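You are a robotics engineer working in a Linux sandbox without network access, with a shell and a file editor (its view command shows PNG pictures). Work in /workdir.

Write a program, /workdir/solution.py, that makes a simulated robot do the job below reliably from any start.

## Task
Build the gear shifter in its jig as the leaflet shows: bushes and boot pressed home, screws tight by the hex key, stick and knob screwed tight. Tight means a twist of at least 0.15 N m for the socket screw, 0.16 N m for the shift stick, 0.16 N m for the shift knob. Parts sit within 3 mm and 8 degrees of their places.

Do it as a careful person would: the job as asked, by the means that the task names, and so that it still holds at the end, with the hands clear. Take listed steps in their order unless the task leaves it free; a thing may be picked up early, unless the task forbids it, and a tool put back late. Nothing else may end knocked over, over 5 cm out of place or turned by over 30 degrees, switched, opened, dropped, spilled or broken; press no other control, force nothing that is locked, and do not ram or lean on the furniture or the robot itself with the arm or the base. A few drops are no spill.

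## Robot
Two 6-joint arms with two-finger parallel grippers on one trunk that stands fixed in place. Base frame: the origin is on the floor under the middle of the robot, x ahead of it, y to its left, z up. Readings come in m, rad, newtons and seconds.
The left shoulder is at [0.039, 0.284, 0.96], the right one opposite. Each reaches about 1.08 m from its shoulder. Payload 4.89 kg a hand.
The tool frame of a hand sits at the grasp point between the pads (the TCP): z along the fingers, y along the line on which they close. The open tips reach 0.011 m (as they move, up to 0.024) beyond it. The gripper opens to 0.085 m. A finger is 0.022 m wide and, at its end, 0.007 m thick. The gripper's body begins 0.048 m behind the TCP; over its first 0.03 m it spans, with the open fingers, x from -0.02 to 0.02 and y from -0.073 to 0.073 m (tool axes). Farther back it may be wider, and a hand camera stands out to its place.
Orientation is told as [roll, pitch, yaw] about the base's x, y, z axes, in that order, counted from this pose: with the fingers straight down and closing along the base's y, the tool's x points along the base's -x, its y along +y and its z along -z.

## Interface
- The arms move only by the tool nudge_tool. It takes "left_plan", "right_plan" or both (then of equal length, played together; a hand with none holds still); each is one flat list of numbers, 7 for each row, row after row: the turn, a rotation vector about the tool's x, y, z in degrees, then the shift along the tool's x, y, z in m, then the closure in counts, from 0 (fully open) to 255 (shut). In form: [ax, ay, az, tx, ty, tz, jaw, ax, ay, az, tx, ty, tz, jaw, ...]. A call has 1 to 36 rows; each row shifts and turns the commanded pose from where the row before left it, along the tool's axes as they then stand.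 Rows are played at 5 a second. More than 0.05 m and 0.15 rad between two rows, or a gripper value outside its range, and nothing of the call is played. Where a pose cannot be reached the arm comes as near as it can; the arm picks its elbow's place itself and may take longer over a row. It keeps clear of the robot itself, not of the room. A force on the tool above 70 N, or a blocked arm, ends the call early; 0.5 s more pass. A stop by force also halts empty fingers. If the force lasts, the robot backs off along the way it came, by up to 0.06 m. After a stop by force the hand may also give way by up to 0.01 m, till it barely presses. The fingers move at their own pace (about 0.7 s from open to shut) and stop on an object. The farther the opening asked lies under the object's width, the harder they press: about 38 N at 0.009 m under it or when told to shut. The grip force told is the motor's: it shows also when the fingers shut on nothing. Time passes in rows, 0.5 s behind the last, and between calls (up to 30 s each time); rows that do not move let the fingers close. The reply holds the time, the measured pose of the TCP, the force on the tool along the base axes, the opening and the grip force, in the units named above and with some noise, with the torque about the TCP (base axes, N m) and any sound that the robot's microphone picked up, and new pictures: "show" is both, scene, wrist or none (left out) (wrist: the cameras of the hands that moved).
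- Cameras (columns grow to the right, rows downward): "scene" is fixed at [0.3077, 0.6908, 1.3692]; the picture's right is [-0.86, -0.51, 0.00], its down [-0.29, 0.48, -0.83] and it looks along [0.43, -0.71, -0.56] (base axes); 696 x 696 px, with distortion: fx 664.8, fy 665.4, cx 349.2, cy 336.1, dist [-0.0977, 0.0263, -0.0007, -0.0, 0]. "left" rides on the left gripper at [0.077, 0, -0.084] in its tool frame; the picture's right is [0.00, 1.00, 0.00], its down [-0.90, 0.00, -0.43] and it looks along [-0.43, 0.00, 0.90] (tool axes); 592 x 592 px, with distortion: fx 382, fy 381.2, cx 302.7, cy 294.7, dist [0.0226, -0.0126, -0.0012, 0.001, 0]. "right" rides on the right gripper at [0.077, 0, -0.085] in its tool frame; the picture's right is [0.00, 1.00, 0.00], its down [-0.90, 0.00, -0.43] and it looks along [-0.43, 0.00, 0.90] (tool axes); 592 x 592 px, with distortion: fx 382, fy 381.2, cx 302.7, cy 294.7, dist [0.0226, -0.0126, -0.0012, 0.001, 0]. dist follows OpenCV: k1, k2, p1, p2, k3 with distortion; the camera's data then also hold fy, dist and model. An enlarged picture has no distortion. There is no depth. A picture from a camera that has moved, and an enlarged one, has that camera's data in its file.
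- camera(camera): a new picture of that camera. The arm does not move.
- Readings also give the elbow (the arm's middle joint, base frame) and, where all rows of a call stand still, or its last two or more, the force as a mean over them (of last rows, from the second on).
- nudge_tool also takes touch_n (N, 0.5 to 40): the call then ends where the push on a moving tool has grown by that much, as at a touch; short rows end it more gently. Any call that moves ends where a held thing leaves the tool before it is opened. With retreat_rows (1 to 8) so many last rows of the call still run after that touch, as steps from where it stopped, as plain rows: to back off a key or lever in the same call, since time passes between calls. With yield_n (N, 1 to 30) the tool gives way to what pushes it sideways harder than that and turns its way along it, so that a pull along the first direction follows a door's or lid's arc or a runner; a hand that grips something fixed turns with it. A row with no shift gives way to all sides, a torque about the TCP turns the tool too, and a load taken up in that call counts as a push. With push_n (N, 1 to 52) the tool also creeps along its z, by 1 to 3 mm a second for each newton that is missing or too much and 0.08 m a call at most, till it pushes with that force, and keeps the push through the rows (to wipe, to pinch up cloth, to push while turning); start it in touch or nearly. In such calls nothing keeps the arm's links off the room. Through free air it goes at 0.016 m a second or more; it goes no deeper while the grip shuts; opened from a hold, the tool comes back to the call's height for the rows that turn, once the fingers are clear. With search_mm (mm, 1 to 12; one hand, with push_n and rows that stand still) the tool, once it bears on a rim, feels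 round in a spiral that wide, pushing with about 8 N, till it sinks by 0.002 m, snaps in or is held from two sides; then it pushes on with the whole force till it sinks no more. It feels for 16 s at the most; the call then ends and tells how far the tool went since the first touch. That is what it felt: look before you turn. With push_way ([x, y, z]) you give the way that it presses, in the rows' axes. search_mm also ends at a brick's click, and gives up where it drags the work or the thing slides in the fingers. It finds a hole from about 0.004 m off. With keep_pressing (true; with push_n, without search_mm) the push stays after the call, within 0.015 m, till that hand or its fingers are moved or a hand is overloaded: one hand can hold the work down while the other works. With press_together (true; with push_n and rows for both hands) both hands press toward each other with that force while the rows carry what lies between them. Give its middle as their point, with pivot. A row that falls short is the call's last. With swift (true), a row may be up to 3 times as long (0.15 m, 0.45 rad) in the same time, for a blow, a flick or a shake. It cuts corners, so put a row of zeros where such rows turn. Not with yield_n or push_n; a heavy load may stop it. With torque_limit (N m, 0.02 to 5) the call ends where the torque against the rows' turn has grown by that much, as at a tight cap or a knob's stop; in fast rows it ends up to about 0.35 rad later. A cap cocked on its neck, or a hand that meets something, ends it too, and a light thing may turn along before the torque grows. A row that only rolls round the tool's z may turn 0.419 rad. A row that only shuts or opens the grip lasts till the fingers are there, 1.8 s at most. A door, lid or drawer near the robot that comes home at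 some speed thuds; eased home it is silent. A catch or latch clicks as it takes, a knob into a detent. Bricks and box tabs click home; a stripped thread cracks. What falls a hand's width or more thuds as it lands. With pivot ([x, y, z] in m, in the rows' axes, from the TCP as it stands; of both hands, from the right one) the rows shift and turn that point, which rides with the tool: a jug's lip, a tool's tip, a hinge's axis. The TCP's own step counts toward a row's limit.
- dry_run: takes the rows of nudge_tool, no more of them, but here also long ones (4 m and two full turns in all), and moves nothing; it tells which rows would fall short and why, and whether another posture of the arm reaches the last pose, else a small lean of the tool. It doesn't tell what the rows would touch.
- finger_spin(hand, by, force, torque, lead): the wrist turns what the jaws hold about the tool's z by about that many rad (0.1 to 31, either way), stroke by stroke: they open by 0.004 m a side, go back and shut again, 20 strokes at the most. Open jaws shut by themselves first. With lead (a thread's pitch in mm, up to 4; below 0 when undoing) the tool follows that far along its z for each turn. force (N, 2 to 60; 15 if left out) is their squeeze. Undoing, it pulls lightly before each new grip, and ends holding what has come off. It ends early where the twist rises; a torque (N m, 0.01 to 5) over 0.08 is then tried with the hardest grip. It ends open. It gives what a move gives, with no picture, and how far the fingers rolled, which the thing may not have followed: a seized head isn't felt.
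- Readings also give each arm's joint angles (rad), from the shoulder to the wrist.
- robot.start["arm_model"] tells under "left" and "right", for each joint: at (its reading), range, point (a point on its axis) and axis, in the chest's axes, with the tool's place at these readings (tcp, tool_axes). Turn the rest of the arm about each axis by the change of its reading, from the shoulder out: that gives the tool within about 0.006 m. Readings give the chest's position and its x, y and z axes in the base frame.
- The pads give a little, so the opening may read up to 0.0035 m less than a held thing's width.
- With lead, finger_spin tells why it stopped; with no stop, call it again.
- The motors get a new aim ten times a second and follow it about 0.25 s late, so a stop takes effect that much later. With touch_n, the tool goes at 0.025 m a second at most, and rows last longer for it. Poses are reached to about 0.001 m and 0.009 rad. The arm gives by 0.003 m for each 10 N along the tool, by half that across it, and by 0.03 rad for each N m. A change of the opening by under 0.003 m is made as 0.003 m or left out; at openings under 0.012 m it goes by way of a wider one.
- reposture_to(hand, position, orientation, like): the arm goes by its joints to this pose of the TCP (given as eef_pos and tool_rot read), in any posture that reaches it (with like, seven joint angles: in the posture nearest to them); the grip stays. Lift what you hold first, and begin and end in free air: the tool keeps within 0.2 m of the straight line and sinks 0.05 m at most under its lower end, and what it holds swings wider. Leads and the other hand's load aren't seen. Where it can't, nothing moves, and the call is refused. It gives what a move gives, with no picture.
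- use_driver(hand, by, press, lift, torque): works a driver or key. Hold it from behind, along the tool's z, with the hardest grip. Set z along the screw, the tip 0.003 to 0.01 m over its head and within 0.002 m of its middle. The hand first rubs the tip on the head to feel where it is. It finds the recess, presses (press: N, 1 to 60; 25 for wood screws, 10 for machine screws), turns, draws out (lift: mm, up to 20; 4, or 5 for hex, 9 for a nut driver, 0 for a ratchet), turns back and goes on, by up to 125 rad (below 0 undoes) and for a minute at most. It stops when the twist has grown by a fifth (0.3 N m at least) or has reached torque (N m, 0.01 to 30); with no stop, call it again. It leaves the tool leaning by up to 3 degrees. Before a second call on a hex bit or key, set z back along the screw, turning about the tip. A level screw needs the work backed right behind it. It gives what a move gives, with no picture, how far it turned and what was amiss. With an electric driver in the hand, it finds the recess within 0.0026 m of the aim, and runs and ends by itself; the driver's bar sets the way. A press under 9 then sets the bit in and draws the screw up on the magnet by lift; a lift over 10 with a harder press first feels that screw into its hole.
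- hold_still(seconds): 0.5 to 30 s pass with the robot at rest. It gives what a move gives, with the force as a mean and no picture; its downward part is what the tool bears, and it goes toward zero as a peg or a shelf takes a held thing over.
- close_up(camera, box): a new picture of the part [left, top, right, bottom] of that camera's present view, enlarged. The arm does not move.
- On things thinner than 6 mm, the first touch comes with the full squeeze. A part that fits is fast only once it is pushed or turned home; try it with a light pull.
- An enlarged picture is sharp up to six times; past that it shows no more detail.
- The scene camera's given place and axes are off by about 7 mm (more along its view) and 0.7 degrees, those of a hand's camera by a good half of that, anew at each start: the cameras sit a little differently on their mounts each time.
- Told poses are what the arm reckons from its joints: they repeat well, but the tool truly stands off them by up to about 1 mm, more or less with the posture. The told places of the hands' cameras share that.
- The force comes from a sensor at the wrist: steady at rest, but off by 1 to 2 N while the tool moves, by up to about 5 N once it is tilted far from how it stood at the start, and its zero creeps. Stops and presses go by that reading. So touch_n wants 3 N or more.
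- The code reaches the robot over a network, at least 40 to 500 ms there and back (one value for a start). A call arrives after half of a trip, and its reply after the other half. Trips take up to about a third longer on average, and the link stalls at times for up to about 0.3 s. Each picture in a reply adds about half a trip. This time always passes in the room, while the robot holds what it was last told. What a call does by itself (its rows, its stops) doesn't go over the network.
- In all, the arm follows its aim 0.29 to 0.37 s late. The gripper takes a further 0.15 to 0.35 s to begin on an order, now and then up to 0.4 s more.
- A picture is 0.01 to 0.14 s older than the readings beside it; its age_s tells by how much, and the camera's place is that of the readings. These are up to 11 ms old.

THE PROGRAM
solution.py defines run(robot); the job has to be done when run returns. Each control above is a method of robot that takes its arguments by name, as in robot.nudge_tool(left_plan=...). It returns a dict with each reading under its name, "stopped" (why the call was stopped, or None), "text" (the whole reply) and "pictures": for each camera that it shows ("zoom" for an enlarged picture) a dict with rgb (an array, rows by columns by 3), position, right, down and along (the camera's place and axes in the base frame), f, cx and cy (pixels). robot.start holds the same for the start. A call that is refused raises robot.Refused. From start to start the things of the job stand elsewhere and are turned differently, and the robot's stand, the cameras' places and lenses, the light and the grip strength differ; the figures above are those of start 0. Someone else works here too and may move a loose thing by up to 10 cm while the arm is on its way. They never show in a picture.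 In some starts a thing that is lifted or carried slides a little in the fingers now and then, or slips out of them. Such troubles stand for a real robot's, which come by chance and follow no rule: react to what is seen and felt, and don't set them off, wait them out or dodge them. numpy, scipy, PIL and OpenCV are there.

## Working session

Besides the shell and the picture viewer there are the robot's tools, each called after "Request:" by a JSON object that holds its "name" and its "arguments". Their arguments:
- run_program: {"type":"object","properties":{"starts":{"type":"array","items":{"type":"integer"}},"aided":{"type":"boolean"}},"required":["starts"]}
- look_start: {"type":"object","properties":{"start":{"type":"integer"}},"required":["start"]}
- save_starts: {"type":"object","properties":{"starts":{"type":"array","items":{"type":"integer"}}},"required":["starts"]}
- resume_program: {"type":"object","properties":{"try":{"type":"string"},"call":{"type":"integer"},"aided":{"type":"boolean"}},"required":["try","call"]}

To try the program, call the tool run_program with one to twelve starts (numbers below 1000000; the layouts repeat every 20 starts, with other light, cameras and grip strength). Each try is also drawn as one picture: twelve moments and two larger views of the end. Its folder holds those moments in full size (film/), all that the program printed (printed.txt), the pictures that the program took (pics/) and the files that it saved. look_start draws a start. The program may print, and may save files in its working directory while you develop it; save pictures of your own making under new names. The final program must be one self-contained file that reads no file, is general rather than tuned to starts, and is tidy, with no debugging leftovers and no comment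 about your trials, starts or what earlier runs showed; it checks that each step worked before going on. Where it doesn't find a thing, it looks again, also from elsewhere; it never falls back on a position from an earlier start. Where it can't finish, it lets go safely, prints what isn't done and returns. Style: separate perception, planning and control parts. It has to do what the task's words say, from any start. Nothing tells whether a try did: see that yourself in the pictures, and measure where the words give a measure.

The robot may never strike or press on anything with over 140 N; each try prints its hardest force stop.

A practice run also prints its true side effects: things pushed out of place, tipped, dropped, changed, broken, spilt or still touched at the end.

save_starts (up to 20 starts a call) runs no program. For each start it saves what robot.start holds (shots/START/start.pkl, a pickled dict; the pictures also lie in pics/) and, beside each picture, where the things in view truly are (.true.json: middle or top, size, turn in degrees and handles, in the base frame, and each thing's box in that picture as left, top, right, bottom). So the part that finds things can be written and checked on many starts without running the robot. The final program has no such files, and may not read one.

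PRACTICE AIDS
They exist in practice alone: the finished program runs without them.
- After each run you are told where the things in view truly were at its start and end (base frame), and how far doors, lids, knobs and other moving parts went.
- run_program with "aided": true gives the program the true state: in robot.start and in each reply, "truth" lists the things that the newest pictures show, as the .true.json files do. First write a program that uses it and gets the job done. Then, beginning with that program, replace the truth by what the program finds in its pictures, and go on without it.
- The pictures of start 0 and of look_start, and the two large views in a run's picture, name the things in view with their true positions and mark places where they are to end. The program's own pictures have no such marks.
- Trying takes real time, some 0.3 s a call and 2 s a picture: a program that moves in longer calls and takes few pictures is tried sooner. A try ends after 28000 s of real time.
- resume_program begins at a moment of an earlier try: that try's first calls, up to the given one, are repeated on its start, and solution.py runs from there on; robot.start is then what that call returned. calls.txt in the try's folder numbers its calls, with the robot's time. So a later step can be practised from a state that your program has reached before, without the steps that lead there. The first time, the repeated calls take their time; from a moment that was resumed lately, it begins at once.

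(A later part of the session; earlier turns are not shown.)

```bash
cd /workdir && cat src/50_control.py
```

```text
# ======================================================================================
# Control
# ======================================================================================

JAW_OPENINGS = np.array([0, 8.3, 18.4, 35.2, 52.5, 68.5, 85.1]) * MM
JAW_COUNTS = (255, 230, 200, 150, 100, 50, 0)
SQUEEZE = 12 * MM
GIVE_PER_NEWTON = 0.4 * MM
GIVE_PER_TORQUE = 0.03
TURN_STEP = 7.5 * DEG
STRAIN_STEP = 4 * DEG
PARKING = {"left": (0.42, 0.46, 1.08), "right": (0.42, -0.46, 1.08)}


class Lost(Trouble):
    """A thing is not where it was thought to be."""

    def __init__(self, thing, how):
        super().__init__(f"the {thing.kind} {how}")
        self.thing = thing


def capped(vector, length):
    return vector * min(1.0, length / max(np.linalg.norm(vector), 1e-12))


def arc(pose, point, angle):
    """The rows' poses for a clockwise turn about the vertical through a point."""
    count = int(np.ceil(abs(angle) / TURN_STEP - 1e-6))
    return [turned_about(pose, point, -UP * part) for part in np.linspace(0, angle, count + 1)[1:]]


class Arm:
    """One arm with its gripper and camera. Poses are in the frame in which its camera's place is told."""

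    def __init__(self, robot, side, bench):
        self.robot, self.side, self.bench, self.partner = robot, side, bench, None
        self.shift, self.twist, self.optics = np.zeros(3), np.eye(3), Optics()
        self.lead = np.eye(4)    # from the measured pose to the commanded one
        self.tare = 0.0          # the upward force that is read in free air
        self.snaps = 0           # how many snaps were heard while it worked
        self.asked, self.load, self.grip, self.hold = FULL_OPENING, None, None, None
        self.note(robot.start)
        self.lens = {key: robot.start["pictures"][side][key] for key in ("f", "cx", "cy")}
        self.picture_size = len(robot.start["pictures"][side]["rgb"])
        self.view_of(robot.start["pictures"][side])

    # ---- What it knows

    def note(self, reply):
        self.told = tool_pose(reply[self.side + "_eef_pos"], reply[self.side + "_tool_rot"])
        self.force = np.array(reply[self.side + "_contact_force"], float)
        self.torque = np.array(reply[self.side + "_wrist_torque"], float)
        self.opening, self.stopped = float(reply[self.side + "_opening"]), reply.get("stopped")
        self.snaps += "heard: snap" in (reply.get("text") or "")
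        self.carry_load()

    def note_lead(self, aim, pushed):
        """Rows count from the commanded pose, off which friction and loads keep the tool."""
        if pushed:
            aim = shifted(aim, (self.pose[2, 3] - aim[2, 3] - GIVE_PER_NEWTON * (self.force[2] - self.tare)) * UP)
        lead = np.eye(4) if self.stopped else inverse(self.pose) @ aim
        farthest = 0.7 * MM + GIVE_PER_NEWTON * max(np.linalg.norm(self.force) - 1.5, 0)
        widest = 0.006 + GIVE_PER_TORQUE * np.linalg.norm(self.torque)
        self.lead = make_pose(capped(0.8 * lead[:3, 3], farthest), turn(capped(0.8 * turn_vector(lead[:3, :3]), widest)))

    def carry_load(self):
        if self.load is not None:
            self.load.pose = self.pose @ self.hold

    def check_load(self):
        if self.load is not None and self.opening < (self.grip.width - self.grip.give) * MM:
            thing, self.load = self.load, None
            raise Lost(thing, "slipped out of the fingers")

    @property
    def pose(self):
        return make_pose(self.told[:3, 3] + self.shift, self.twist @ self.told[:3, :3])

    @property
    def aim(self):
        return self.pose @ self.lead

    def holding(self, pose):
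        """The tool's pose that has the held thing at this pose."""
        return pose @ inverse(self.hold)

    def skin(self):
        """Points all over the hand and what it holds."""
        skin = gripper_skin(round(max(self.opening, self.asked) / MM))
        return skin if self.load is None else np.vstack([skin, apply(self.hold, self.load.shape.corners)])

    def twist_about(self, point):
        """The torque with which the hand turns something clockwise about the vertical through a point."""
        return (self.torque + np.cross(self.pose[:3, 3] - point, self.force))[2]

    # ---- Its camera

    def view_of(self, picture):
        view = View(picture, self.optics, self.opening)
        self.shift, self.twist = view.tool[:3, 3] - self.told[:3, 3], view.tool[:3, :3] @ self.told[:3, :3].T
        self.carry_load()
        return view

    def look(self):
        return self.view_of(self.robot.camera(camera=self.side)["pictures"][self.side])

    def close_up(self, points):
        """An enlarged picture that takes in these points."""
        local = apply(inverse(self.pose @ CAMERA_MOUNT @ self.optics.correction), points)
        pixels = self.lens["f"] * local[:, :2] / np.maximum(local[:, 2:], 0.01) + (self.lens["cx"], self.lens["cy"])
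        low, high = (np.clip(bound, 0, self.picture_size) for bound in (pixels.min(0), pixels.max(0)))
        size = int(np.clip((high - low).max(), 100, self.picture_size))
        left, top = np.clip((low + high - size) / 2, 0, self.picture_size - size).astype(int).tolist()
        reply = self.robot.close_up(camera=self.side, box=[left, top, left + size, top + size])
        return self.view_of(reply["pictures"]["zoom"])

    # ---- Its moves

    def send(self, rows, **options):
        jaw = round(np.interp(self.asked, JAW_OPENINGS, JAW_COUNTS))
        plan = [float(number) for row in rows for number in (*row, jaw)]
        try:
            self.note(self.robot.nudge_tool(**{self.side + "_plan": plan}, **options))
        except self.robot.Refused as refusal:
            raise Trouble(f"a move of the {self.side} arm was refused: {refusal}") from refusal

    def play(self, poses, rest=0, **options):
        """Moves through the poses, then stands for so many rows. Tells whether nothing stopped it."""
        rows, aim = [], self.aim
        for pose in poses:
            step, aim = inverse(aim) @ pose, pose
            rows.append([*(turn_vector(step[:3, :3]) / DEG), *step[:3, 3]])
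        rows += [np.zeros(6)] * max(rest, not rows)
        if "push_n" in options:
            options.update(push_n=float(np.clip(options["push_n"] + self.tare, 1, 52)), push_way=(-self.pose[2, :3]).tolist())
        for first in range(0, len(rows), 36):
            self.send(rows[first:first + 36], **options)
            if self.stopped:
                break
        self.note_lead(aim, "push_n" in options)
        self.check_load()
        return not self.stopped

    def slide(self, pose, step=0.01, **options):
        """Goes straight to a pose."""
        return self.play(leg(self.side, self.pose, pose, step, 0.1), **options)

    def rise(self, height, step=8 * MM):
        self.persevere(lambda goal: self.slide(goal, step), shifted(self.pose, height * UP))

    def feel_to(self, pose, step=3 * MM, force=8):
        """Goes gently towards a pose. Tells whether it touched something on the way."""
        return not self.slide(pose, step, touch_n=force)

    def push(self, force, rows=8):
        self.play([], rest=rows, push_n=force)

    def steer(self, point):
        """Brings the foot of the held thing right over a point; friction in the joints leaves it beside it."""
        for _ in range(3):
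            miss = (point - self.load.pose[:3, 3]) * (1, 1, 0)
            if np.linalg.norm(miss) < 0.5 * MM:
                break
            self.play([shifted(self.aim, 0.8 * miss)], rest=1)

    def swing(self, point, angle, **options):
        """Turns clockwise about the vertical through a point. Tells whether nothing stopped it."""
        return self.play(arc(self.pose, point, angle), **options)

    def strain(self, point, room, torque):
        """Turns on in small steps until the twist has reached this torque, by room at most. Returns the twist."""
        twists, best = [0.0], 0.0
        while best < torque and len(twists) * STRAIN_STEP <= room:
            self.play(arc(self.aim, point, STRAIN_STEP), rest=3)
            twists.append(self.twist_about(point))
            best = max(best, np.mean(twists[-2:]))
        self.swing(point, -1.5 * DEG, rest=1)
        return best

    def persevere(self, move, goal):
        """Does a free move. It stops where something that lay between the fingers leaves them; then it goes on."""
        for _ in range(3):
            if move(goal):
                return
            if "left the tool" not in self.stopped:
                break
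            self.play([], rest=3)
        raise Trouble(f"the {self.side} arm was stopped on its way")

    def go_over(self, pose, rest=0):
        def move(goal):
            step = 0.04 if self.load is None else 0.03
            return self.play(plan_route(self.side, self.pose, goal, self.skin(), self.bench.obstacles(self.load), step), rest)

        self.persevere(move, pose)
        if rest >= 2:
            self.tare = self.force[2]

    def travel(self, pose, rest=2):
        """Goes to a pose over the things on the bench, with the other arm out of the way."""
        self.partner.park()
        self.go_over(pose, rest)

    @property
    def parked(self):
        return np.linalg.norm(self.pose[:3, 3] - PARKING[self.side]) < 0.02

    def park(self):
        if not self.parked:
            self.go_over(tool_pose(PARKING[self.side], (0, 0, 0)))

    # ---- Its fingers

    def move_jaws(self, opening):
        self.asked = float(np.clip(opening, 0, FULL_OPENING))
        self.play([], rest=2)

    def pinch(self, grip):
        """Shuts the fingers. Tells whether they met something of the grip's width."""
        self.move_jaws(grip.width * MM - SQUEEZE)
        return -grip.give < self.opening / MM - grip.width < 2

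    def seize(self, thing, grip):
        """Takes hold of a thing. Tells whether the fingers met it as they should."""
        if not self.pinch(grip):
            return False
        self.load, self.grip, self.hold = thing, grip, centred(grip, inverse(self.pose) @ thing.pose)
        self.carry_load()
        return True

    def release(self, gap=4 * MM):
        self.load = None
        self.move_jaws(self.opening + 2 * gap)
```

```bash
cd /workdir && sed -n 1,380p src/60_job.py
```

```text
# ======================================================================================
# The job
# ======================================================================================


class Step(NamedTuple):
    """Where a thing belongs, in its carrier's axes, and how far above that it begins to enter."""
    kind: str
    seat: np.ndarray
    entry: float
    slide: float = 0.0    # it is let go so far up, and slides the rest of the way down the lever

    @property
    def rise(self):
        return self.entry - self.slide + HOVER

    def goals(self, carrier):
        return turned_goals(shifted(carrier.pose @ self.seat, self.slide * UP), SHAPES[self.kind].period or 10 * DEG)


def leaflet_step(kind, z, entry, places=((0, 0),), slide=0):
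    """The steps for the parts of a kind, from the places of their feet in the jig's axes, in mm."""
    return [Step(kind, upright(np.array([x, y, z]) * MM), entry * MM, slide * MM) for x, y in places]


STEPS = (leaflet_step("pin", -10, 10, PIN_PLACES) + leaflet_step("bush", -32.5, 11, BUSH_PLACES)
         + leaflet_step("cup", -5, 5) + leaflet_step("lever", -21.4, 31) + leaflet_step("cap", 10, 70)
         + leaflet_step("ring", 24.5, 55, slide=19) + leaflet_step("collar", 0, 80) + leaflet_step("plate", 31, 49)
         + leaflet_step("screw", 0, 39, SCREW_PLACES)
         + leaflet_step("boot", 39, 41) + leaflet_step("stick", 73.3, 7) + leaflet_step("knob", 147.5, 5))
KEY_RETURN = Step("key", upright(np.array(dict(HOLDER_STOCK)["key"]) * MM), 30 * MM)


class Thread(NamedTuple):
    """A thread's pitch, how far it runs, the twist that makes it tight, and the twist that is aimed at."""
    pitch: float
    travel: float
    needed: float
    torque: float

    @property
    def angle(self):
        return 2 * np.pi * self.travel / self.pitch

    def run_down(self, thing, seat, angle):
        """Notes that a thing, which began at this seat, was turned on by an angle. Returns how far it has left to go."""
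        left = thing.local[2, 3] - seat[2, 3] + self.travel
        step = min(self.pitch * angle / (2 * np.pi), left)
        thing.local = shifted(thing.local, -step * UP)
        return left - step


THREADS = {"screw": Thread(1.25 * MM, 5.4 * MM, 0.15, 0.3), "stick": Thread(1.5 * MM, 6 * MM, 0.16, 0.24),
           "knob": Thread(1.5 * MM, 9 * MM, 0.16, 0.42)}
SOCKET_DEPTH = 4.5 * MM
WALL_X = 1.08
SURVEY_PLACES = (("left", 0.76, 0.10), ("left", 0.76, 0.36), ("right", 0.76, -0.38), ("right", 0.76, -0.12))
OVERVIEW_SHIFTS = ((0, 0), (-0.05, 0.07), (0.05, -0.07))
SURE_SCORE = 0.45
LEAST_SCORE = 0.2
SEEN_SUPPORT = 0.35
HOVER = 7 * MM
SEAT_TOLERANCE = 1.5 * MM
ATTEMPTS = 5
KEY_TOUCH = 3.5
KEY_PUSH = 4


def box_round(thing, margin):
    corners = apply(thing.pose, thing.shape.corners)
    return box_corners(*zip(corners.min(0) - (margin, margin, 0), corners.max(0) + (margin, margin, 0)))


class Bench:
    """What is known of the things on the bench."""

    def __init__(self):
        self.things, self.missing, self.jig, self.holder = [], [], None, None
        self.keep_outs = [Thing("wall", upright((WALL_X, 0, BENCH_HEIGHT)))]

    def others(self, *without):
        return [thing for top in self.things for thing in top.family() if thing not in without]

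    def obstacles(self, *without):
        return self.others(*without) + self.keep_outs

    def fixtures(self):
        """What stays on the bench to the end."""
        return [thing for thing in self.things if thing.kind not in GRIPS] + self.keep_outs

    def spare(self, kind):
        """A thing of this kind that is not built in yet; one that lies about comes first."""
        things = [thing for thing in self.others() if thing.kind == kind and thing.carrier is not self.jig]
        return min(things, key=lambda thing: thing.carrier is not None, default=None)

    def loose(self):
        """The things of the job that lie about."""
        return [thing for thing in self.things if thing.kind in GRIPS]

    def seated(self, step, carrier):
        """The thing that is in the seat of this step, or None."""
        return next((thing for thing in carrier.riders if thing.kind == step.kind
                     and np.linalg.norm(thing.local[:2, 3] - step.seat[:2, 3]) < 8 * MM), None)

    def seat_under(self, thing):
        """The free seat right under a thing, as (step, carrier), or None."""
        seats = [(Step(kind, upright(np.array(place) * MM), 0), self.holder) for kind, place in HOLDER_STOCK]
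        return next(((step, carrier) for step, carrier in seats + [(step, self.jig) for step in STEPS]
                     if step.kind == thing.kind and not self.seated(step, carrier)
                     and np.linalg.norm((carrier.pose @ step.seat - thing.pose)[:2, 3]) < 10 * MM), None)

    def lose(self, thing):
        self.forget(thing)
        if thing not in self.missing:
            self.missing.append(thing)

    def forget(self, thing):
        thing.ride_on(None)
        if thing in self.things:
            self.things.remove(thing)

    def enter(self, thing, carrier=None):
        """Notes that a thing is on this carrier, or by itself."""
        self.forget(thing)
        thing.ride_on(carrier)
        if carrier is None:
            self.things.append(thing)


class Eyes:
    """Moves the hands' cameras to where they see what is asked for."""

    def __init__(self, arms, bench):
        self.arms, self.bench, self.overviews = arms, bench, 0

    def overview(self):
        """Pictures of the whole bench from above, each time from other places."""
        views, shift = [], OVERVIEW_SHIFTS[self.overviews % len(OVERVIEW_SHIFTS)]
        self.overviews += 1
        for side, *place in SURVEY_PLACES:
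            arm = self.arms[side]
            arm.asked = FULL_OPENING
            arm.travel(within_reach(side, tool_pose((*np.add(place, shift), 1.12), (0, 2 * DEG, 0))), rest=1)
            views.append(arm.look())
        return views

    def survey(self):
        """Finds everything on the bench, and how the cameras sit on their mounts."""
        bench = self.bench
        bench.things, bench.keep_outs[1:] = [], [Thing("clutter", upright((0.9, 0, BENCH_HEIGHT)))]
        views = self.overview()
        near_edge = detect_near_edge(views)
        for arm in self.arms.values():
            arm.optics.near_edge = near_edge
        bench.things += filter(None, [detect_leaflet(views)])
        bench.jig = self.pick_out("jig", views)
        bench.holder = self.pick_out("holder", views)
        for side in ("right", "left"):
            self.calibrate(self.arms[side])
        bench.forget(bench.holder)
        bench.holder = self.pick_out("holder", views)
        doubtful = []
        for kind in LOOSE_KINDS:
            finds = detect(views, kind, bench.others())
            if finds and finds[0][0] > SURE_SCORE and kind != "lever":
                bench.enter(finds[0][1])
            else:
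                doubtful.append(kind)
        for kind in doubtful:
            if not (self.find(kind, views) or self.find(kind, self.overview())):
                raise Trouble(f"the {kind} can't be found")
        del bench.keep_outs[1:]

    def pick_out(self, kind, views):
        """Finds one of the big things in the overview."""
        finds = detect(views, kind, self.bench.others())
        if not finds or finds[0][0] < SEEN_SUPPORT:
            raise Trouble(f"the {kind} can't be found")
        self.bench.enter(finds[0][1])
        return finds[0][1]

    def calibrate(self, arm):
        """Finds how a hand's camera sits on its mount, from pictures of the jig from several sides."""
        jig, views = self.bench.jig, []
        for pose in viewpoints(arm.side, jig.pose[:3, 3], 0.22, self.bench.obstacles(), 5):
            arm.travel(pose)
            views.append(arm.close_up(apply(jig.pose, box_corners((-85, 85), (-45, 45), (-22, 0)) * MM)))
        arm.optics.correction = calibrated(views, jig, self.bench.others())

    def arm_for(self, point):
        """The arm that has a point nearer, or the one that is out anyway if it makes little difference."""
        def effort(arm):
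            return np.linalg.norm(point - SHOULDERS[arm.side]) + 0.15 * np.linalg.norm(point - arm.pose[:3, 3])

        return min(self.arms.values(), key=effort)

    def views_round(self, point, distance, count, box=None, slant=0.0):
        """Pictures of a place from several sides, one after the other; enlarged to a box if one is given."""
        arm = self.arm_for(point)
        arm.asked = FULL_OPENING
        for pose in viewpoints(arm.side, point, distance, self.bench.obstacles(), count, slant):
            arm.travel(pose)
            yield arm.look() if box is None else arm.close_up(box)

    def find(self, kind, views):
        """Searches these views for a thing that may rest in any way. Tells whether it was found."""
        tried = []
        for fallen, most in ((False, 1), (True, 5)):
            for score, thing in detect(views, kind, self.bench.others(), fallen):
                if score > LEAST_SCORE and len(tried) < most and all(
                        np.linalg.norm(thing.middle - place) > 20 * MM for place in tried):
                    tried.append(thing.middle)
                    if self.inspect(thing):
                        return True
        return False

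    def inspect(self, thing):
        """Looks at what seems to be a thing from several sides. Notes it and returns True if it is one."""
        self.bench.enter(thing)
        slant = 45 * DEG if thing.kind == "lever" and tilt_of(thing.pose) < 20 * DEG else 0.0
        reach = np.linalg.norm(thing.shape.corners - thing.shape.middle, axis=1).max() + 15 * MM
        box = thing.middle + box_corners((-reach, reach), (-reach, reach), (0,))
        views = list(self.views_round(thing.middle, 0.22, 3, np.vstack([box, box_round(thing, 0)]), slant))
        if not views or fit_resting(views, thing, self.bench.others()) < SEEN_SUPPORT:
            self.bench.forget(thing)
        return thing in self.bench.things

    def finds_seated(self, thing, step, carrier):
        """Looks whether a thing is in a seat. If so, notes that and returns True."""
        thing.pose = carrier.pose @ step.seat
        self.bench.enter(thing, carrier)
        heights = []
        for view in self.views_round(thing.middle, 0.22, 2, box_round(thing, 40 * MM)):
            self.refit(view, carrier)
            heights.append(self.height_over(view, thing, 10 * MM))
        if heights and max(heights) <= SEAT_TOLERANCE:
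            return True
        self.bench.forget(thing)
        return False

    def search_for(self, thing):
        """Finds a missing thing: in the seat that it was over, near its last place, or anywhere on the bench."""
        bench, seat = self.bench, self.bench.seat_under(thing)
        views = list(self.views_round(thing.middle * (1, 1, 0) + BENCH_HEIGHT * UP, 0.32, 2))
        if views and seat and seat[1] is bench.holder and match_outline(views[0], bench.holder, 5 * MM)[0] < LEAST_SCORE:
            home_in(views[0], bench.holder, 0.11, 30 * DEG)
        if not (seat and self.finds_seated(thing, *seat) or self.find(thing.kind, views) or self.find(thing.kind, self.overview())):
            raise Trouble(f"the {thing.kind} can't be found")
        bench.missing.remove(thing)

    def take_stock(self):
        """Looks whether the loose things are still where they were."""
        views = self.overview()
        for thing in self.bench.loose():
            if likeness(views, [view.on_bench for view in views], thing, self.bench.others()) < LEAST_SCORE:
                self.bench.lose(thing)

    def sight(self, arm, thing):
        """Takes a close look at a thing from where the hand is. Tells whether it is there."""
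        others, known = self.bench.others(), thing.pose
        view = arm.close_up(box_round(thing, 30 * MM if thing.carrier else 15 * MM))
        if thing.carrier:
            home_in(view, thing.carrier, 8 * MM, 1.5 * DEG, others)
            refine([view], thing.carrier, (3, 3, 0.3, 0.05, 0.05, 1), others)
            home_in(view, thing, 2 * MM, 5 * DEG, others)
            return refine([view], thing, STOCK_SLACK, others) > SEEN_SUPPORT
        if thing.kind == "lever":
            search(view, thing, [known], 3 * MM, others)
            support = refine([view], thing, (2, 2, 0.3, 0.05, 0.05, 0.5), others)
        else:
            home_in(view, thing, 12 * MM, 6 * DEG, others)
            support = refine([view], thing, RESTING_SLACK, others)
        if support < SEEN_SUPPORT:
            thing.pose = known
        return support >= SEEN_SUPPORT

    def refit(self, view, carrier):
        """Corrects the pose of the jig or the holder for the small errors of the arm in its present posture."""
        level = upright((*carrier.pose[:2, 3], BENCH_HEIGHT - carrier.shape.corners[:, 2].min()), yaw_of(carrier.pose))
        refine([view], carrier, (1, 1, 0.4, 0.1, 0.1, 0.3), self.bench.others(), expected=level)

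    def sight_load(self, arm, carrier, point):
        """Looks how the held thing sits in the fingers, and where the carrier is that it is to go into."""
        thing, others = arm.load, self.bench.others()
        surroundings = point + box_corners((-30, 30), (-30, 30), (0,)) * MM
        view = arm.close_up(np.vstack([surroundings, box_round(thing, 5 * MM)]))
        fit_in_hand(view, thing, arm.pose, others)
        arm.hold = inverse(arm.pose) @ thing.pose
        if carrier:
            self.refit(view, carrier)

    def sight_key(self, arm, target):
        """Looks where the tip of the held key is, and where the hole in the top of the target is."""
        key, others = arm.load, self.bench.others()
        view = arm.close_up(np.vstack([target.top + box_corners((-15, 15), (-15, 15), (-12, 0)) * MM, apply(key.pose, 30 * MM * UP)]))
        if fit_key_tip(view, key, others) > SEEN_SUPPORT:
            arm.hold = inverse(arm.pose) @ key.pose
        arm.carry_load()
        search(view, target, [target.pose], 3 * MM, others)
        refine([view], target, (0.5, 0.5, 0.01, 0.01, 0.01, 0.01), others)

    def height_over(self, view, thing, highest):
        """How far above its supposed pose a view shows a thing; infinite if it doesn't show it there."""
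        height, score = fit_height(view, thing, thing.pose, highest, self.bench.others())
        return height if score > LEAST_SCORE else np.inf


class Builder:
    """Does the steps of the leaflet, checks each, and does over what went wrong."""

    def __init__(self, robot):
        self.bench = Bench()
        self.arms = {side: Arm(robot, side, self.bench) for side in SHOULDERS}
        self.arms["left"].partner, self.arms["right"].partner = self.arms["right"], self.arms["left"]
        self.eyes = Eyes(self.arms, self.bench)
        self.tight, self.undone = [], []

    def build(self):
        """Does the whole job; what it didn't get to stays in undone."""
        ways = {"bush": self.press_home, "boot": self.press_home, "stick": self.screw_on, "knob": self.screw_on}
        tasks = [("finding the parts", self.eyes.survey), ("laying out the parts", self.prepare)]
        for step in STEPS:
            if step.kind == "boot":
                tasks.append(("tightening the screws", self.tighten_screws))
            tasks.append((f"fitting the {step.kind}", functools.partial(ways.get(step.kind, self.mount), step)))
        self.undone = [name for name, _ in tasks]
        for _, task in tasks:
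            self.persist(task)
            self.undone.pop(0)

    def persist(self, task):
        """Does a task. Where it goes wrong, puts things in order and takes it up again."""
        for attempt in range(ATTEMPTS):
            try:
                if attempt:
                    self.recover(thorough=attempt > 1)
                return task()
            except Trouble as trouble:
                print(f"{self.undone[0]}: {trouble}")
                if isinstance(trouble, Lost):
                    self.bench.lose(trouble.thing)
        raise Trouble("it goes wrong again and again")

    def recover(self, thorough):
        self.free_hands()
        if thorough and self.bench.loose():
            self.eyes.take_stock()
        while self.bench.missing:
            self.eyes.search_for(self.bench.missing[0])

    def free_hands(self):
        """Draws the hands back, and puts down what they hold."""
        for arm in self.arms.values():
            if not arm.parked:
                arm.rise(40 * MM)
            if arm.load is not None:
                if arm.grip == KEY_GRIP:
                    self.return_key(arm)
                else:
                    self.set_down(arm, plan_set_down(arm.side, arm.load, arm.hold, arm.grip, self.bench.obstacles(arm.load)))

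    def leave(self):
        """Ends with empty hands, clear of the bench."""
        for action in [self.free_hands] * bool(self.undone) + [arm.park for arm in self.arms.values()]:
            try:
                action()
            except Trouble as trouble:
                print(f"leaving: {trouble}")

    # ---- Picking up

    def fetch(self, thing, planner):
        """Picks a thing up in the way that planner(obstacles, sides) finds. Returns the arm."""
        plan = planner(self.bench.obstacles(thing), tuple(SHOULDERS))
        if plan is None:
            raise Trouble(f"the {thing.kind} is out of the fingers' reach")
        arm = self.arms[plan.side]
        arm.asked = FULL_OPENING
        arm.travel(within_reach(plan.side, shifted(plan.pick, LOOK_RISE * UP)))
        known = thing.pose
```

```bash
cd /workdir && sed -n 380,700p src/60_job.py
```

```text
        known = thing.pose
        if not self.eyes.sight(arm, thing):
            raise Lost(thing, "is not where it was")
        plan = (planner(self.bench.obstacles(thing), (plan.side,))
                or plan._replace(pick=thing.pose @ inverse(known) @ plan.pick))
        opening = arm.asked = min((plan.grip.width + 2 * plan.gap) * MM, FULL_OPENING)
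        above = apply(thing.pose, thing.shape.corners)[:, 2].max() - plan.pick[2, 3] + 30 * MM
        arm.travel(within_reach(plan.side, shifted(plan.pick, above * UP)), rest=0)
        arm.feel_to(plan.pick, 5 * MM)
        if np.linalg.norm(arm.pose[:3, 3] - plan.pick[:3, 3]) > 2.5 * MM or not arm.seize(thing, plan.grip):
            arm.move_jaws(opening)
            arm.rise(above)
            raise Lost(thing, "could not be gripped")
        lift = lift_for(thing)
        self.bench.enter(thing)
        arm.rise(lift)
        aside = sidestep(arm.pose, arm.skin(), self.bench.obstacles(thing))
        if not np.allclose(aside, arm.pose):
            arm.slide(aside)
        return arm

    def make_room(self, thing, planner, extra=()):
        """Moves the thing, or a loose one next to it, until the planner finds a way past all and the extra things."""
        bench = self.bench
        for _ in range(4):
            if planner(bench.obstacles(thing) + list(extra), tuple(SHOULDERS)):
                return
            neighbours = [other for other in bench.loose() if 0 < np.linalg.norm(other.middle - thing.middle) < 0.16]
            for mover in [thing] + sorted(neighbours, key=lambda other: np.linalg.norm(other.middle - thing.middle)):
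                goals = plan_relay(mover, bench.obstacles(mover))
                if goals is not None and (mover is thing or plan_relay(thing, bench.obstacles(thing, mover)) is not None):
                    self.relay(mover, goals)
                    break
            else:
                break
        raise Trouble(f"the {thing.kind} lies out of the fingers' reach")

    def relay(self, thing, goals):
        """Moves a thing to where it can be taken in a better way."""
        self.set_down(self.fetch(thing, lambda others, sides: plan_transfer(thing, goals, RELAY_RISE, others, sides)), goals)

    def set_down(self, arm, goals):
        """Puts the held thing on the bench in one of these poses, and looks how it then rests."""
        thing = arm.load
        self.lower(arm, self.hover(arm, goals, RELAY_RISE, None))
        arm.release()
        arm.rise(30 * MM)
        if not self.eyes.inspect(thing):
            raise Lost(thing, "did not stay where it was put")

    # ---- Putting in

    def hover(self, arm, goals, rise, carrier):
        """Brings the held thing over the best of the goals and looks. Returns that goal as it then is."""
        base, tools = np.eye(4) if carrier is None else carrier.pose, goals @ inverse(arm.hold)
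        costs = Relief(self.bench.obstacles(arm.load), goals[0][:3, 3]).costs(arm.side, tools, arm.grip.skin(3.5), rise)
        best = (costs if np.isfinite(costs.min()) else posture(arm.side, tools).stretch).argmin()
        arm.travel(shifted(tools[best], rise * UP))
        self.eyes.sight_load(arm, carrier, goals[best][:3, 3] + (rise - HOVER) * UP)
        return goals[best] if carrier is None else carrier.pose @ inverse(base) @ goals[best]

    def lower(self, arm, goal):
        """Lets the held thing down onto a goal until it bears. Returns how far above the goal it is."""
        tool = goal @ inverse(arm.hold)
        arm.slide(shifted(tool, (arm.pose[2, 3] - tool[2, 3] - 2 * MM) * UP))
        arm.feel_to(shifted(tool, -3 * MM * UP))
        return arm.load.pose[2, 3] - goal[2, 3]

    def work_in(self, arm, goal):
        """Feels for the way in with a thing that bears on a rim. Returns how far above the goal it ends."""
        thing, before = arm.load, arm.load.pose[2, 3]
        if thing.kind == "lever":
            for angle in np.array([-12, 24, -42, 60, -30]) * DEG:
                arm.swing(thing.pose[:3, 3], angle, push_n=5, torque_limit=0.15)
                if thing.pose[2, 3] < before - 2 * MM:
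                    break
        if thing.pose[2, 3] > before - 2 * MM:
            arm.play([], rest=5, push_n=10, search_mm=3)
        arm.feel_to(shifted(arm.pose, (goal[2, 3] - thing.pose[2, 3] - 3 * MM) * UP))
        return thing.pose[2, 3] - goal[2, 3]

    def insert(self, arm, step, carrier):
        """Brings the held thing down into its seat, and keeps hold of it."""
        for _ in range(3):
            goal = self.hover(arm, step.goals(carrier), step.rise, carrier)
            height = self.lower(arm, goal)
            for _ in range(2):
                if height > SEAT_TOLERANCE:
                    height = self.work_in(arm, goal)
            if height <= SEAT_TOLERANCE:
                return
            arm.rise(step.rise - height)
        raise Trouble(f"the {step.kind} doesn't go in")

    def let_go(self, arm, step, carrier):
        """Leaves the held thing in its seat, and looks whether it stays there."""
        thing, seat = arm.load, carrier.pose @ step.seat
        arm.release()
        thing.pose = upright(seat[:3, 3], yaw_of(seat if thing.shape.period else thing.pose))
        self.bench.enter(thing, carrier)
        arm.rise(30 * MM)
        height = self.eyes.height_over(arm.close_up(box_round(thing, 20 * MM)), thing, step.entry + HOVER)
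        if SEAT_TOLERANCE < height <= step.slide + SEAT_TOLERANCE:
            height = self.press(thing, 10)
        if height > SEAT_TOLERANCE:
            raise Lost(thing, "is not seen in its seat")

    def planner_for(self, thing, step, carrier):
        return lambda others, sides: plan_transfer(thing, step.goals(carrier), step.rise, others, sides)

    def mount(self, step, finish=None):
        """Fetches a thing and seats it in the jig; finish(arm) is done before it is let go. Returns the thing."""
        jig = self.bench.jig
        if not self.bench.seated(step, jig):
            thing = self.bench.spare(step.kind)
            planner = self.planner_for(thing, step, jig)
            self.make_room(thing, planner)
            arm = self.fetch(thing, planner)
            self.insert(arm, step, jig)
            if finish:
                finish(arm)
            self.let_go(arm, step, jig)
        return self.bench.seated(step, jig)

    def prepare(self):
        """Moves the loose parts that the growing shifter would hem in, while they can still be taken."""
        built = []
        for step in STEPS:
            thing, jig = self.bench.spare(step.kind), self.bench.jig
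            planner = self.planner_for(thing, step, jig)
            if step.kind in LOOSE_KINDS and not planner(built + self.bench.fixtures(), tuple(SHOULDERS)):
                self.make_room(thing, planner, built)
            built.append(Thing(step.kind, jig.pose @ step.seat))

    def press(self, thing, force):
        """Presses with the fingertips on a thing's top, on both sides of the lever if it sits round that.

        Returns how far above its seat the thing then is.
        """
        opening = 0.0 if thing.kind == "bush" else 17 * MM
        for arm in sorted(self.arms.values(), key=lambda arm: np.linalg.norm(arm.pose[:3, 3] - thing.top)):
            pose = plan_press(arm.side, thing.top, opening, self.bench.obstacles(thing))
            if pose is not None:
                break
        else:
            raise Trouble(f"the {thing.kind} is out of the fingertips' reach")
        arm.rise(25 * MM)
        arm.move_jaws(opening)
        arm.travel(shifted(pose, 24 * MM * UP))
        arm.feel_to(shifted(pose, -4 * MM * UP))
        arm.push(force, 10)
        height = arm.pose[2, 3] - pose[2, 3]
        arm.rise(30 * MM)
        return height

    def snaps(self):
        return sum(arm.snaps for arm in self.arms.values())

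    def press_home(self, step):
        """Seats a thing that has to snap in. If it doesn't under the hand that brings it, presses on its top."""
        snaps = self.snaps()
        thing = self.mount(step, (lambda arm: arm.push(32, 10)) if step.kind == "boot" else None)
        for force in (42, 52):
            if self.snaps() > snaps:
                return
            height = self.press(thing, force)
        if self.snaps() == snaps and height > SEAT_TOLERANCE:
            raise Trouble(f"the {thing.kind} doesn't go home")

    # ---- The screws

    def hold_key_over(self, arm, target, yaw):
        arm.travel(arm.holding(upright(target.top + KEY_HOVER * UP, yaw)))
        self.eyes.sight_key(arm, target)

    def gauge_key(self, arm, target, yaw):
        """Touches the rim of the target's hole with the key, which tells how far that sticks out of the fingers."""
        for _ in range(4):
            self.hold_key_over(arm, target, yaw)
            rim = upright(target.top + 4.8 * MM * arm.load.pose[:3, 1] * (1, 1, 0), yaw)
            arm.slide(arm.holding(shifted(rim, 8 * MM * UP)), 4 * MM)
            arm.feel_to(arm.holding(shifted(rim, -4 * MM * UP)), 1 * MM, KEY_TOUCH)
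            miss = arm.load.pose[2, 3] - rim[2, 3]
            arm.hold = arm.hold @ make_pose(-miss * UP)
            if abs(miss) < 2.5 * MM:
                return
        raise Trouble("the key's tip can't be felt out")

    def set_key(self, arm, target, yaw):
        """Lowers the key into the hole in the top of the target. Returns how deep it went."""
        self.hold_key_over(arm, target, yaw)
        arm.slide(arm.holding(upright(target.top + 2 * MM * UP, yaw)), 4 * MM, rest=1)
        arm.steer(target.top)
        arm.feel_to(shifted(arm.aim, -(SOCKET_DEPTH + 4.5 * MM) * UP), 1.2 * MM, KEY_TOUCH)
        return target.top[2] - arm.load.pose[2, 3]

    def drive(self, arm, screw):
        """Runs a screw down and tightens it with the key that the arm holds."""
        key, thread, misses = arm.load, THREADS["screw"], 2
        for _ in range(60):
            if misses and misses % 2 == 0:
                stroke = plan_stroke(arm.side, arm.holding(upright(screw.top)), screw.top, arm.grip.skin(0),
                                     Relief(self.bench.obstacles(key), screw.top), KEY_STROKES)
                if not np.isfinite(stroke.cost):
                    raise Trouble("a screw is out of the key's reach")
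                first = yaw_of(stroke.start @ arm.hold)
                self.gauge_key(arm, screw, first)
            skip = (first - yaw_of(screw.pose) + 6 * DEG) % (60 * DEG) - 6 * DEG
            depth = self.set_key(arm, screw, first - skip)
            if depth > SOCKET_DEPTH / 2:
                arm.hold = arm.hold @ make_pose((depth - SOCKET_DEPTH) * UP)
            free = arm.swing(screw.top, stroke.angle - skip, push_n=KEY_PUSH, torque_limit=0.15)
            turned = (first - skip - yaw_of(key.pose) + 10 * DEG) % (2 * np.pi) - 10 * DEG
            twist = 0.0 if free else arm.strain(screw.top, stroke.angle - skip - turned + 8 * DEG, thread.torque)
            misses = 0 if key.pose[2, 3] < screw.top[2] - SOCKET_DEPTH / 2 else misses + 1
            left = thread.run_down(screw, np.eye(4), turned)
            screw.pose = upright(screw.pose[:3, 3], yaw_of(key.pose) + (20 if misses > 1 else 3) * DEG)
            arm.rise(SOCKET_DEPTH + KEY_HOVER, 6 * MM)
            if twist >= thread.torque:
                if left > thread.travel / 2:
                    raise Trouble("a screw binds before it is home")
                return
        raise Trouble("a screw doesn't get tight")

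    def return_key(self, arm):
        """Puts the key, which is held by its handle, back into its hole in the holder."""
        key, holder = arm.load, self.bench.holder
        seat = holder.pose @ KEY_RETURN.seat
        bore, (goals, skews) = Thing("bore", seat), key_turns(seat, 10.0)
        costs = Relief(self.bench.obstacles(key), bore.top).costs(arm.side, arm.holding(goals), arm.grip.skin(3.5), 50 * MM)
        yaw = yaw_of(goals[(costs + skews).argmin()])
        for attempt in range(12):
            if attempt % 3 == 0:
                self.gauge_key(arm, bore, yaw)
            if self.set_key(arm, bore, yaw) > SOCKET_DEPTH / 2:
                arm.feel_to(shifted(arm.aim, (seat[2, 3] - key.pose[2, 3] - 3 * MM) * UP), 2 * MM)
                if key.pose[2, 3] < seat[2, 3] + 8 * MM:
                    arm.release()
                    key.pose = upright(seat[:3, 3], yaw)
                    self.bench.enter(key, holder)
                    arm.rise(35 * MM)
                    return
            arm.rise(bore.top[2] + KEY_HOVER - key.pose[2, 3])
        raise Trouble("the key doesn't go back into the holder")

    def stow_key(self, key):
        """Picks up the key where it fell, and stands it in the holder."""
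        holder = self.bench.holder
        planner = self.planner_for(key, KEY_RETURN, holder)
        self.make_room(key, planner)
        arm = self.fetch(key, planner)
        if arm.grip == KEY_GRIP:
            self.return_key(arm)
        else:
            self.insert(arm, KEY_RETURN, holder)
            self.let_go(arm, KEY_RETURN, holder)

    def tighten_screws(self):
        """Takes the key, tightens the loose screws one by one, and puts the key back."""
        key = self.bench.spare("key")
        if key.carrier is None:
            self.stow_key(key)
        loose = [thing for thing in self.bench.jig.riders if thing.kind == "screw" and thing not in self.tight]
        if loose:
            arm = self.fetch(key, lambda others, sides: plan_key_grasp(key, loose, others, sides))
            for screw in loose:
                self.drive(arm, screw)
                self.tight.append(screw)
            self.return_key(arm)

    # ---- The stick and the knob

    def screw_on(self, step):
        """Sets a thing on its thread and turns it, stroke by stroke, until it is tight."""
        jig, thread, grip = self.bench.jig, THREADS[step.kind], GRIPS[step.kind][0]

        def catch_thread(arm):
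            axis = arm.load.pose[:3, 3]
            room = room_to_turn(arm.side, arm.pose, axis, arm.grip.skin(4), self.bench.obstacles(arm.load))
            arm.swing(axis, room, push_n=4, torque_limit=0.12)

        thing = self.mount(step, catch_thread)
        plan = plan_twirl(thing, grip, self.bench.obstacles(thing))
        if plan is None:
            raise Trouble(f"the {thing.kind} is out of the fingers' reach")
        arm, stroke = self.arms[plan[0]], plan[1]
        grasp, arm.asked = inverse(thing.pose) @ stroke.start, (grip.width + 10) * MM
        arm.travel(within_reach(arm.side, shifted(stroke.start, 55 * MM * UP)))
        self.eyes.refit(arm.close_up(box_round(thing, 40 * MM)), jig)
        arm.travel(shifted(thing.pose @ grasp, 30 * MM * UP), rest=0)
        arm.feel_to(thing.pose @ grasp, 5 * MM)
        stalls = 0
        for _ in range(int(2 * thread.angle / stroke.angle) + 3):
            axis, first = thing.middle, yaw_of(arm.pose)
            if not arm.pinch(grip):
                arm.move_jaws((grip.width + 10) * MM)
                raise Lost(thing, "can't be gripped on its thread")
            free = arm.swing(axis, stroke.angle, push_n=3, torque_limit=0.12)
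            turned = (first - yaw_of(arm.pose) + 10 * DEG) % (2 * np.pi) - 10 * DEG
            twist = 0.0 if free else arm.strain(axis, min(stroke.angle - turned + 8 * DEG, 40 * DEG), thread.torque)
            arm.release(5 * MM)
            left = thread.run_down(thing, step.seat, turned)
            stalls += twist > thread.needed
            if twist >= thread.torque or stalls == 3:
                break
            arm.play(arc(turned_about(thing.pose @ grasp, axis, -UP * turned), axis, -turned))
        arm.rise(45 * MM)
        if not stalls or left > thread.travel / 2:
            raise Trouble(f"the {thing.kind} doesn't get tight on its seat")


def run(robot):
    builder = Builder(robot)
    try:
        builder.build()
        print("The shifter is built.")
    except (Trouble, robot.Refused) as trouble:
        print(f"Stopped, as {trouble}. Not done: {', '.join(builder.undone)}.")
    finally:
        builder.leave()
```

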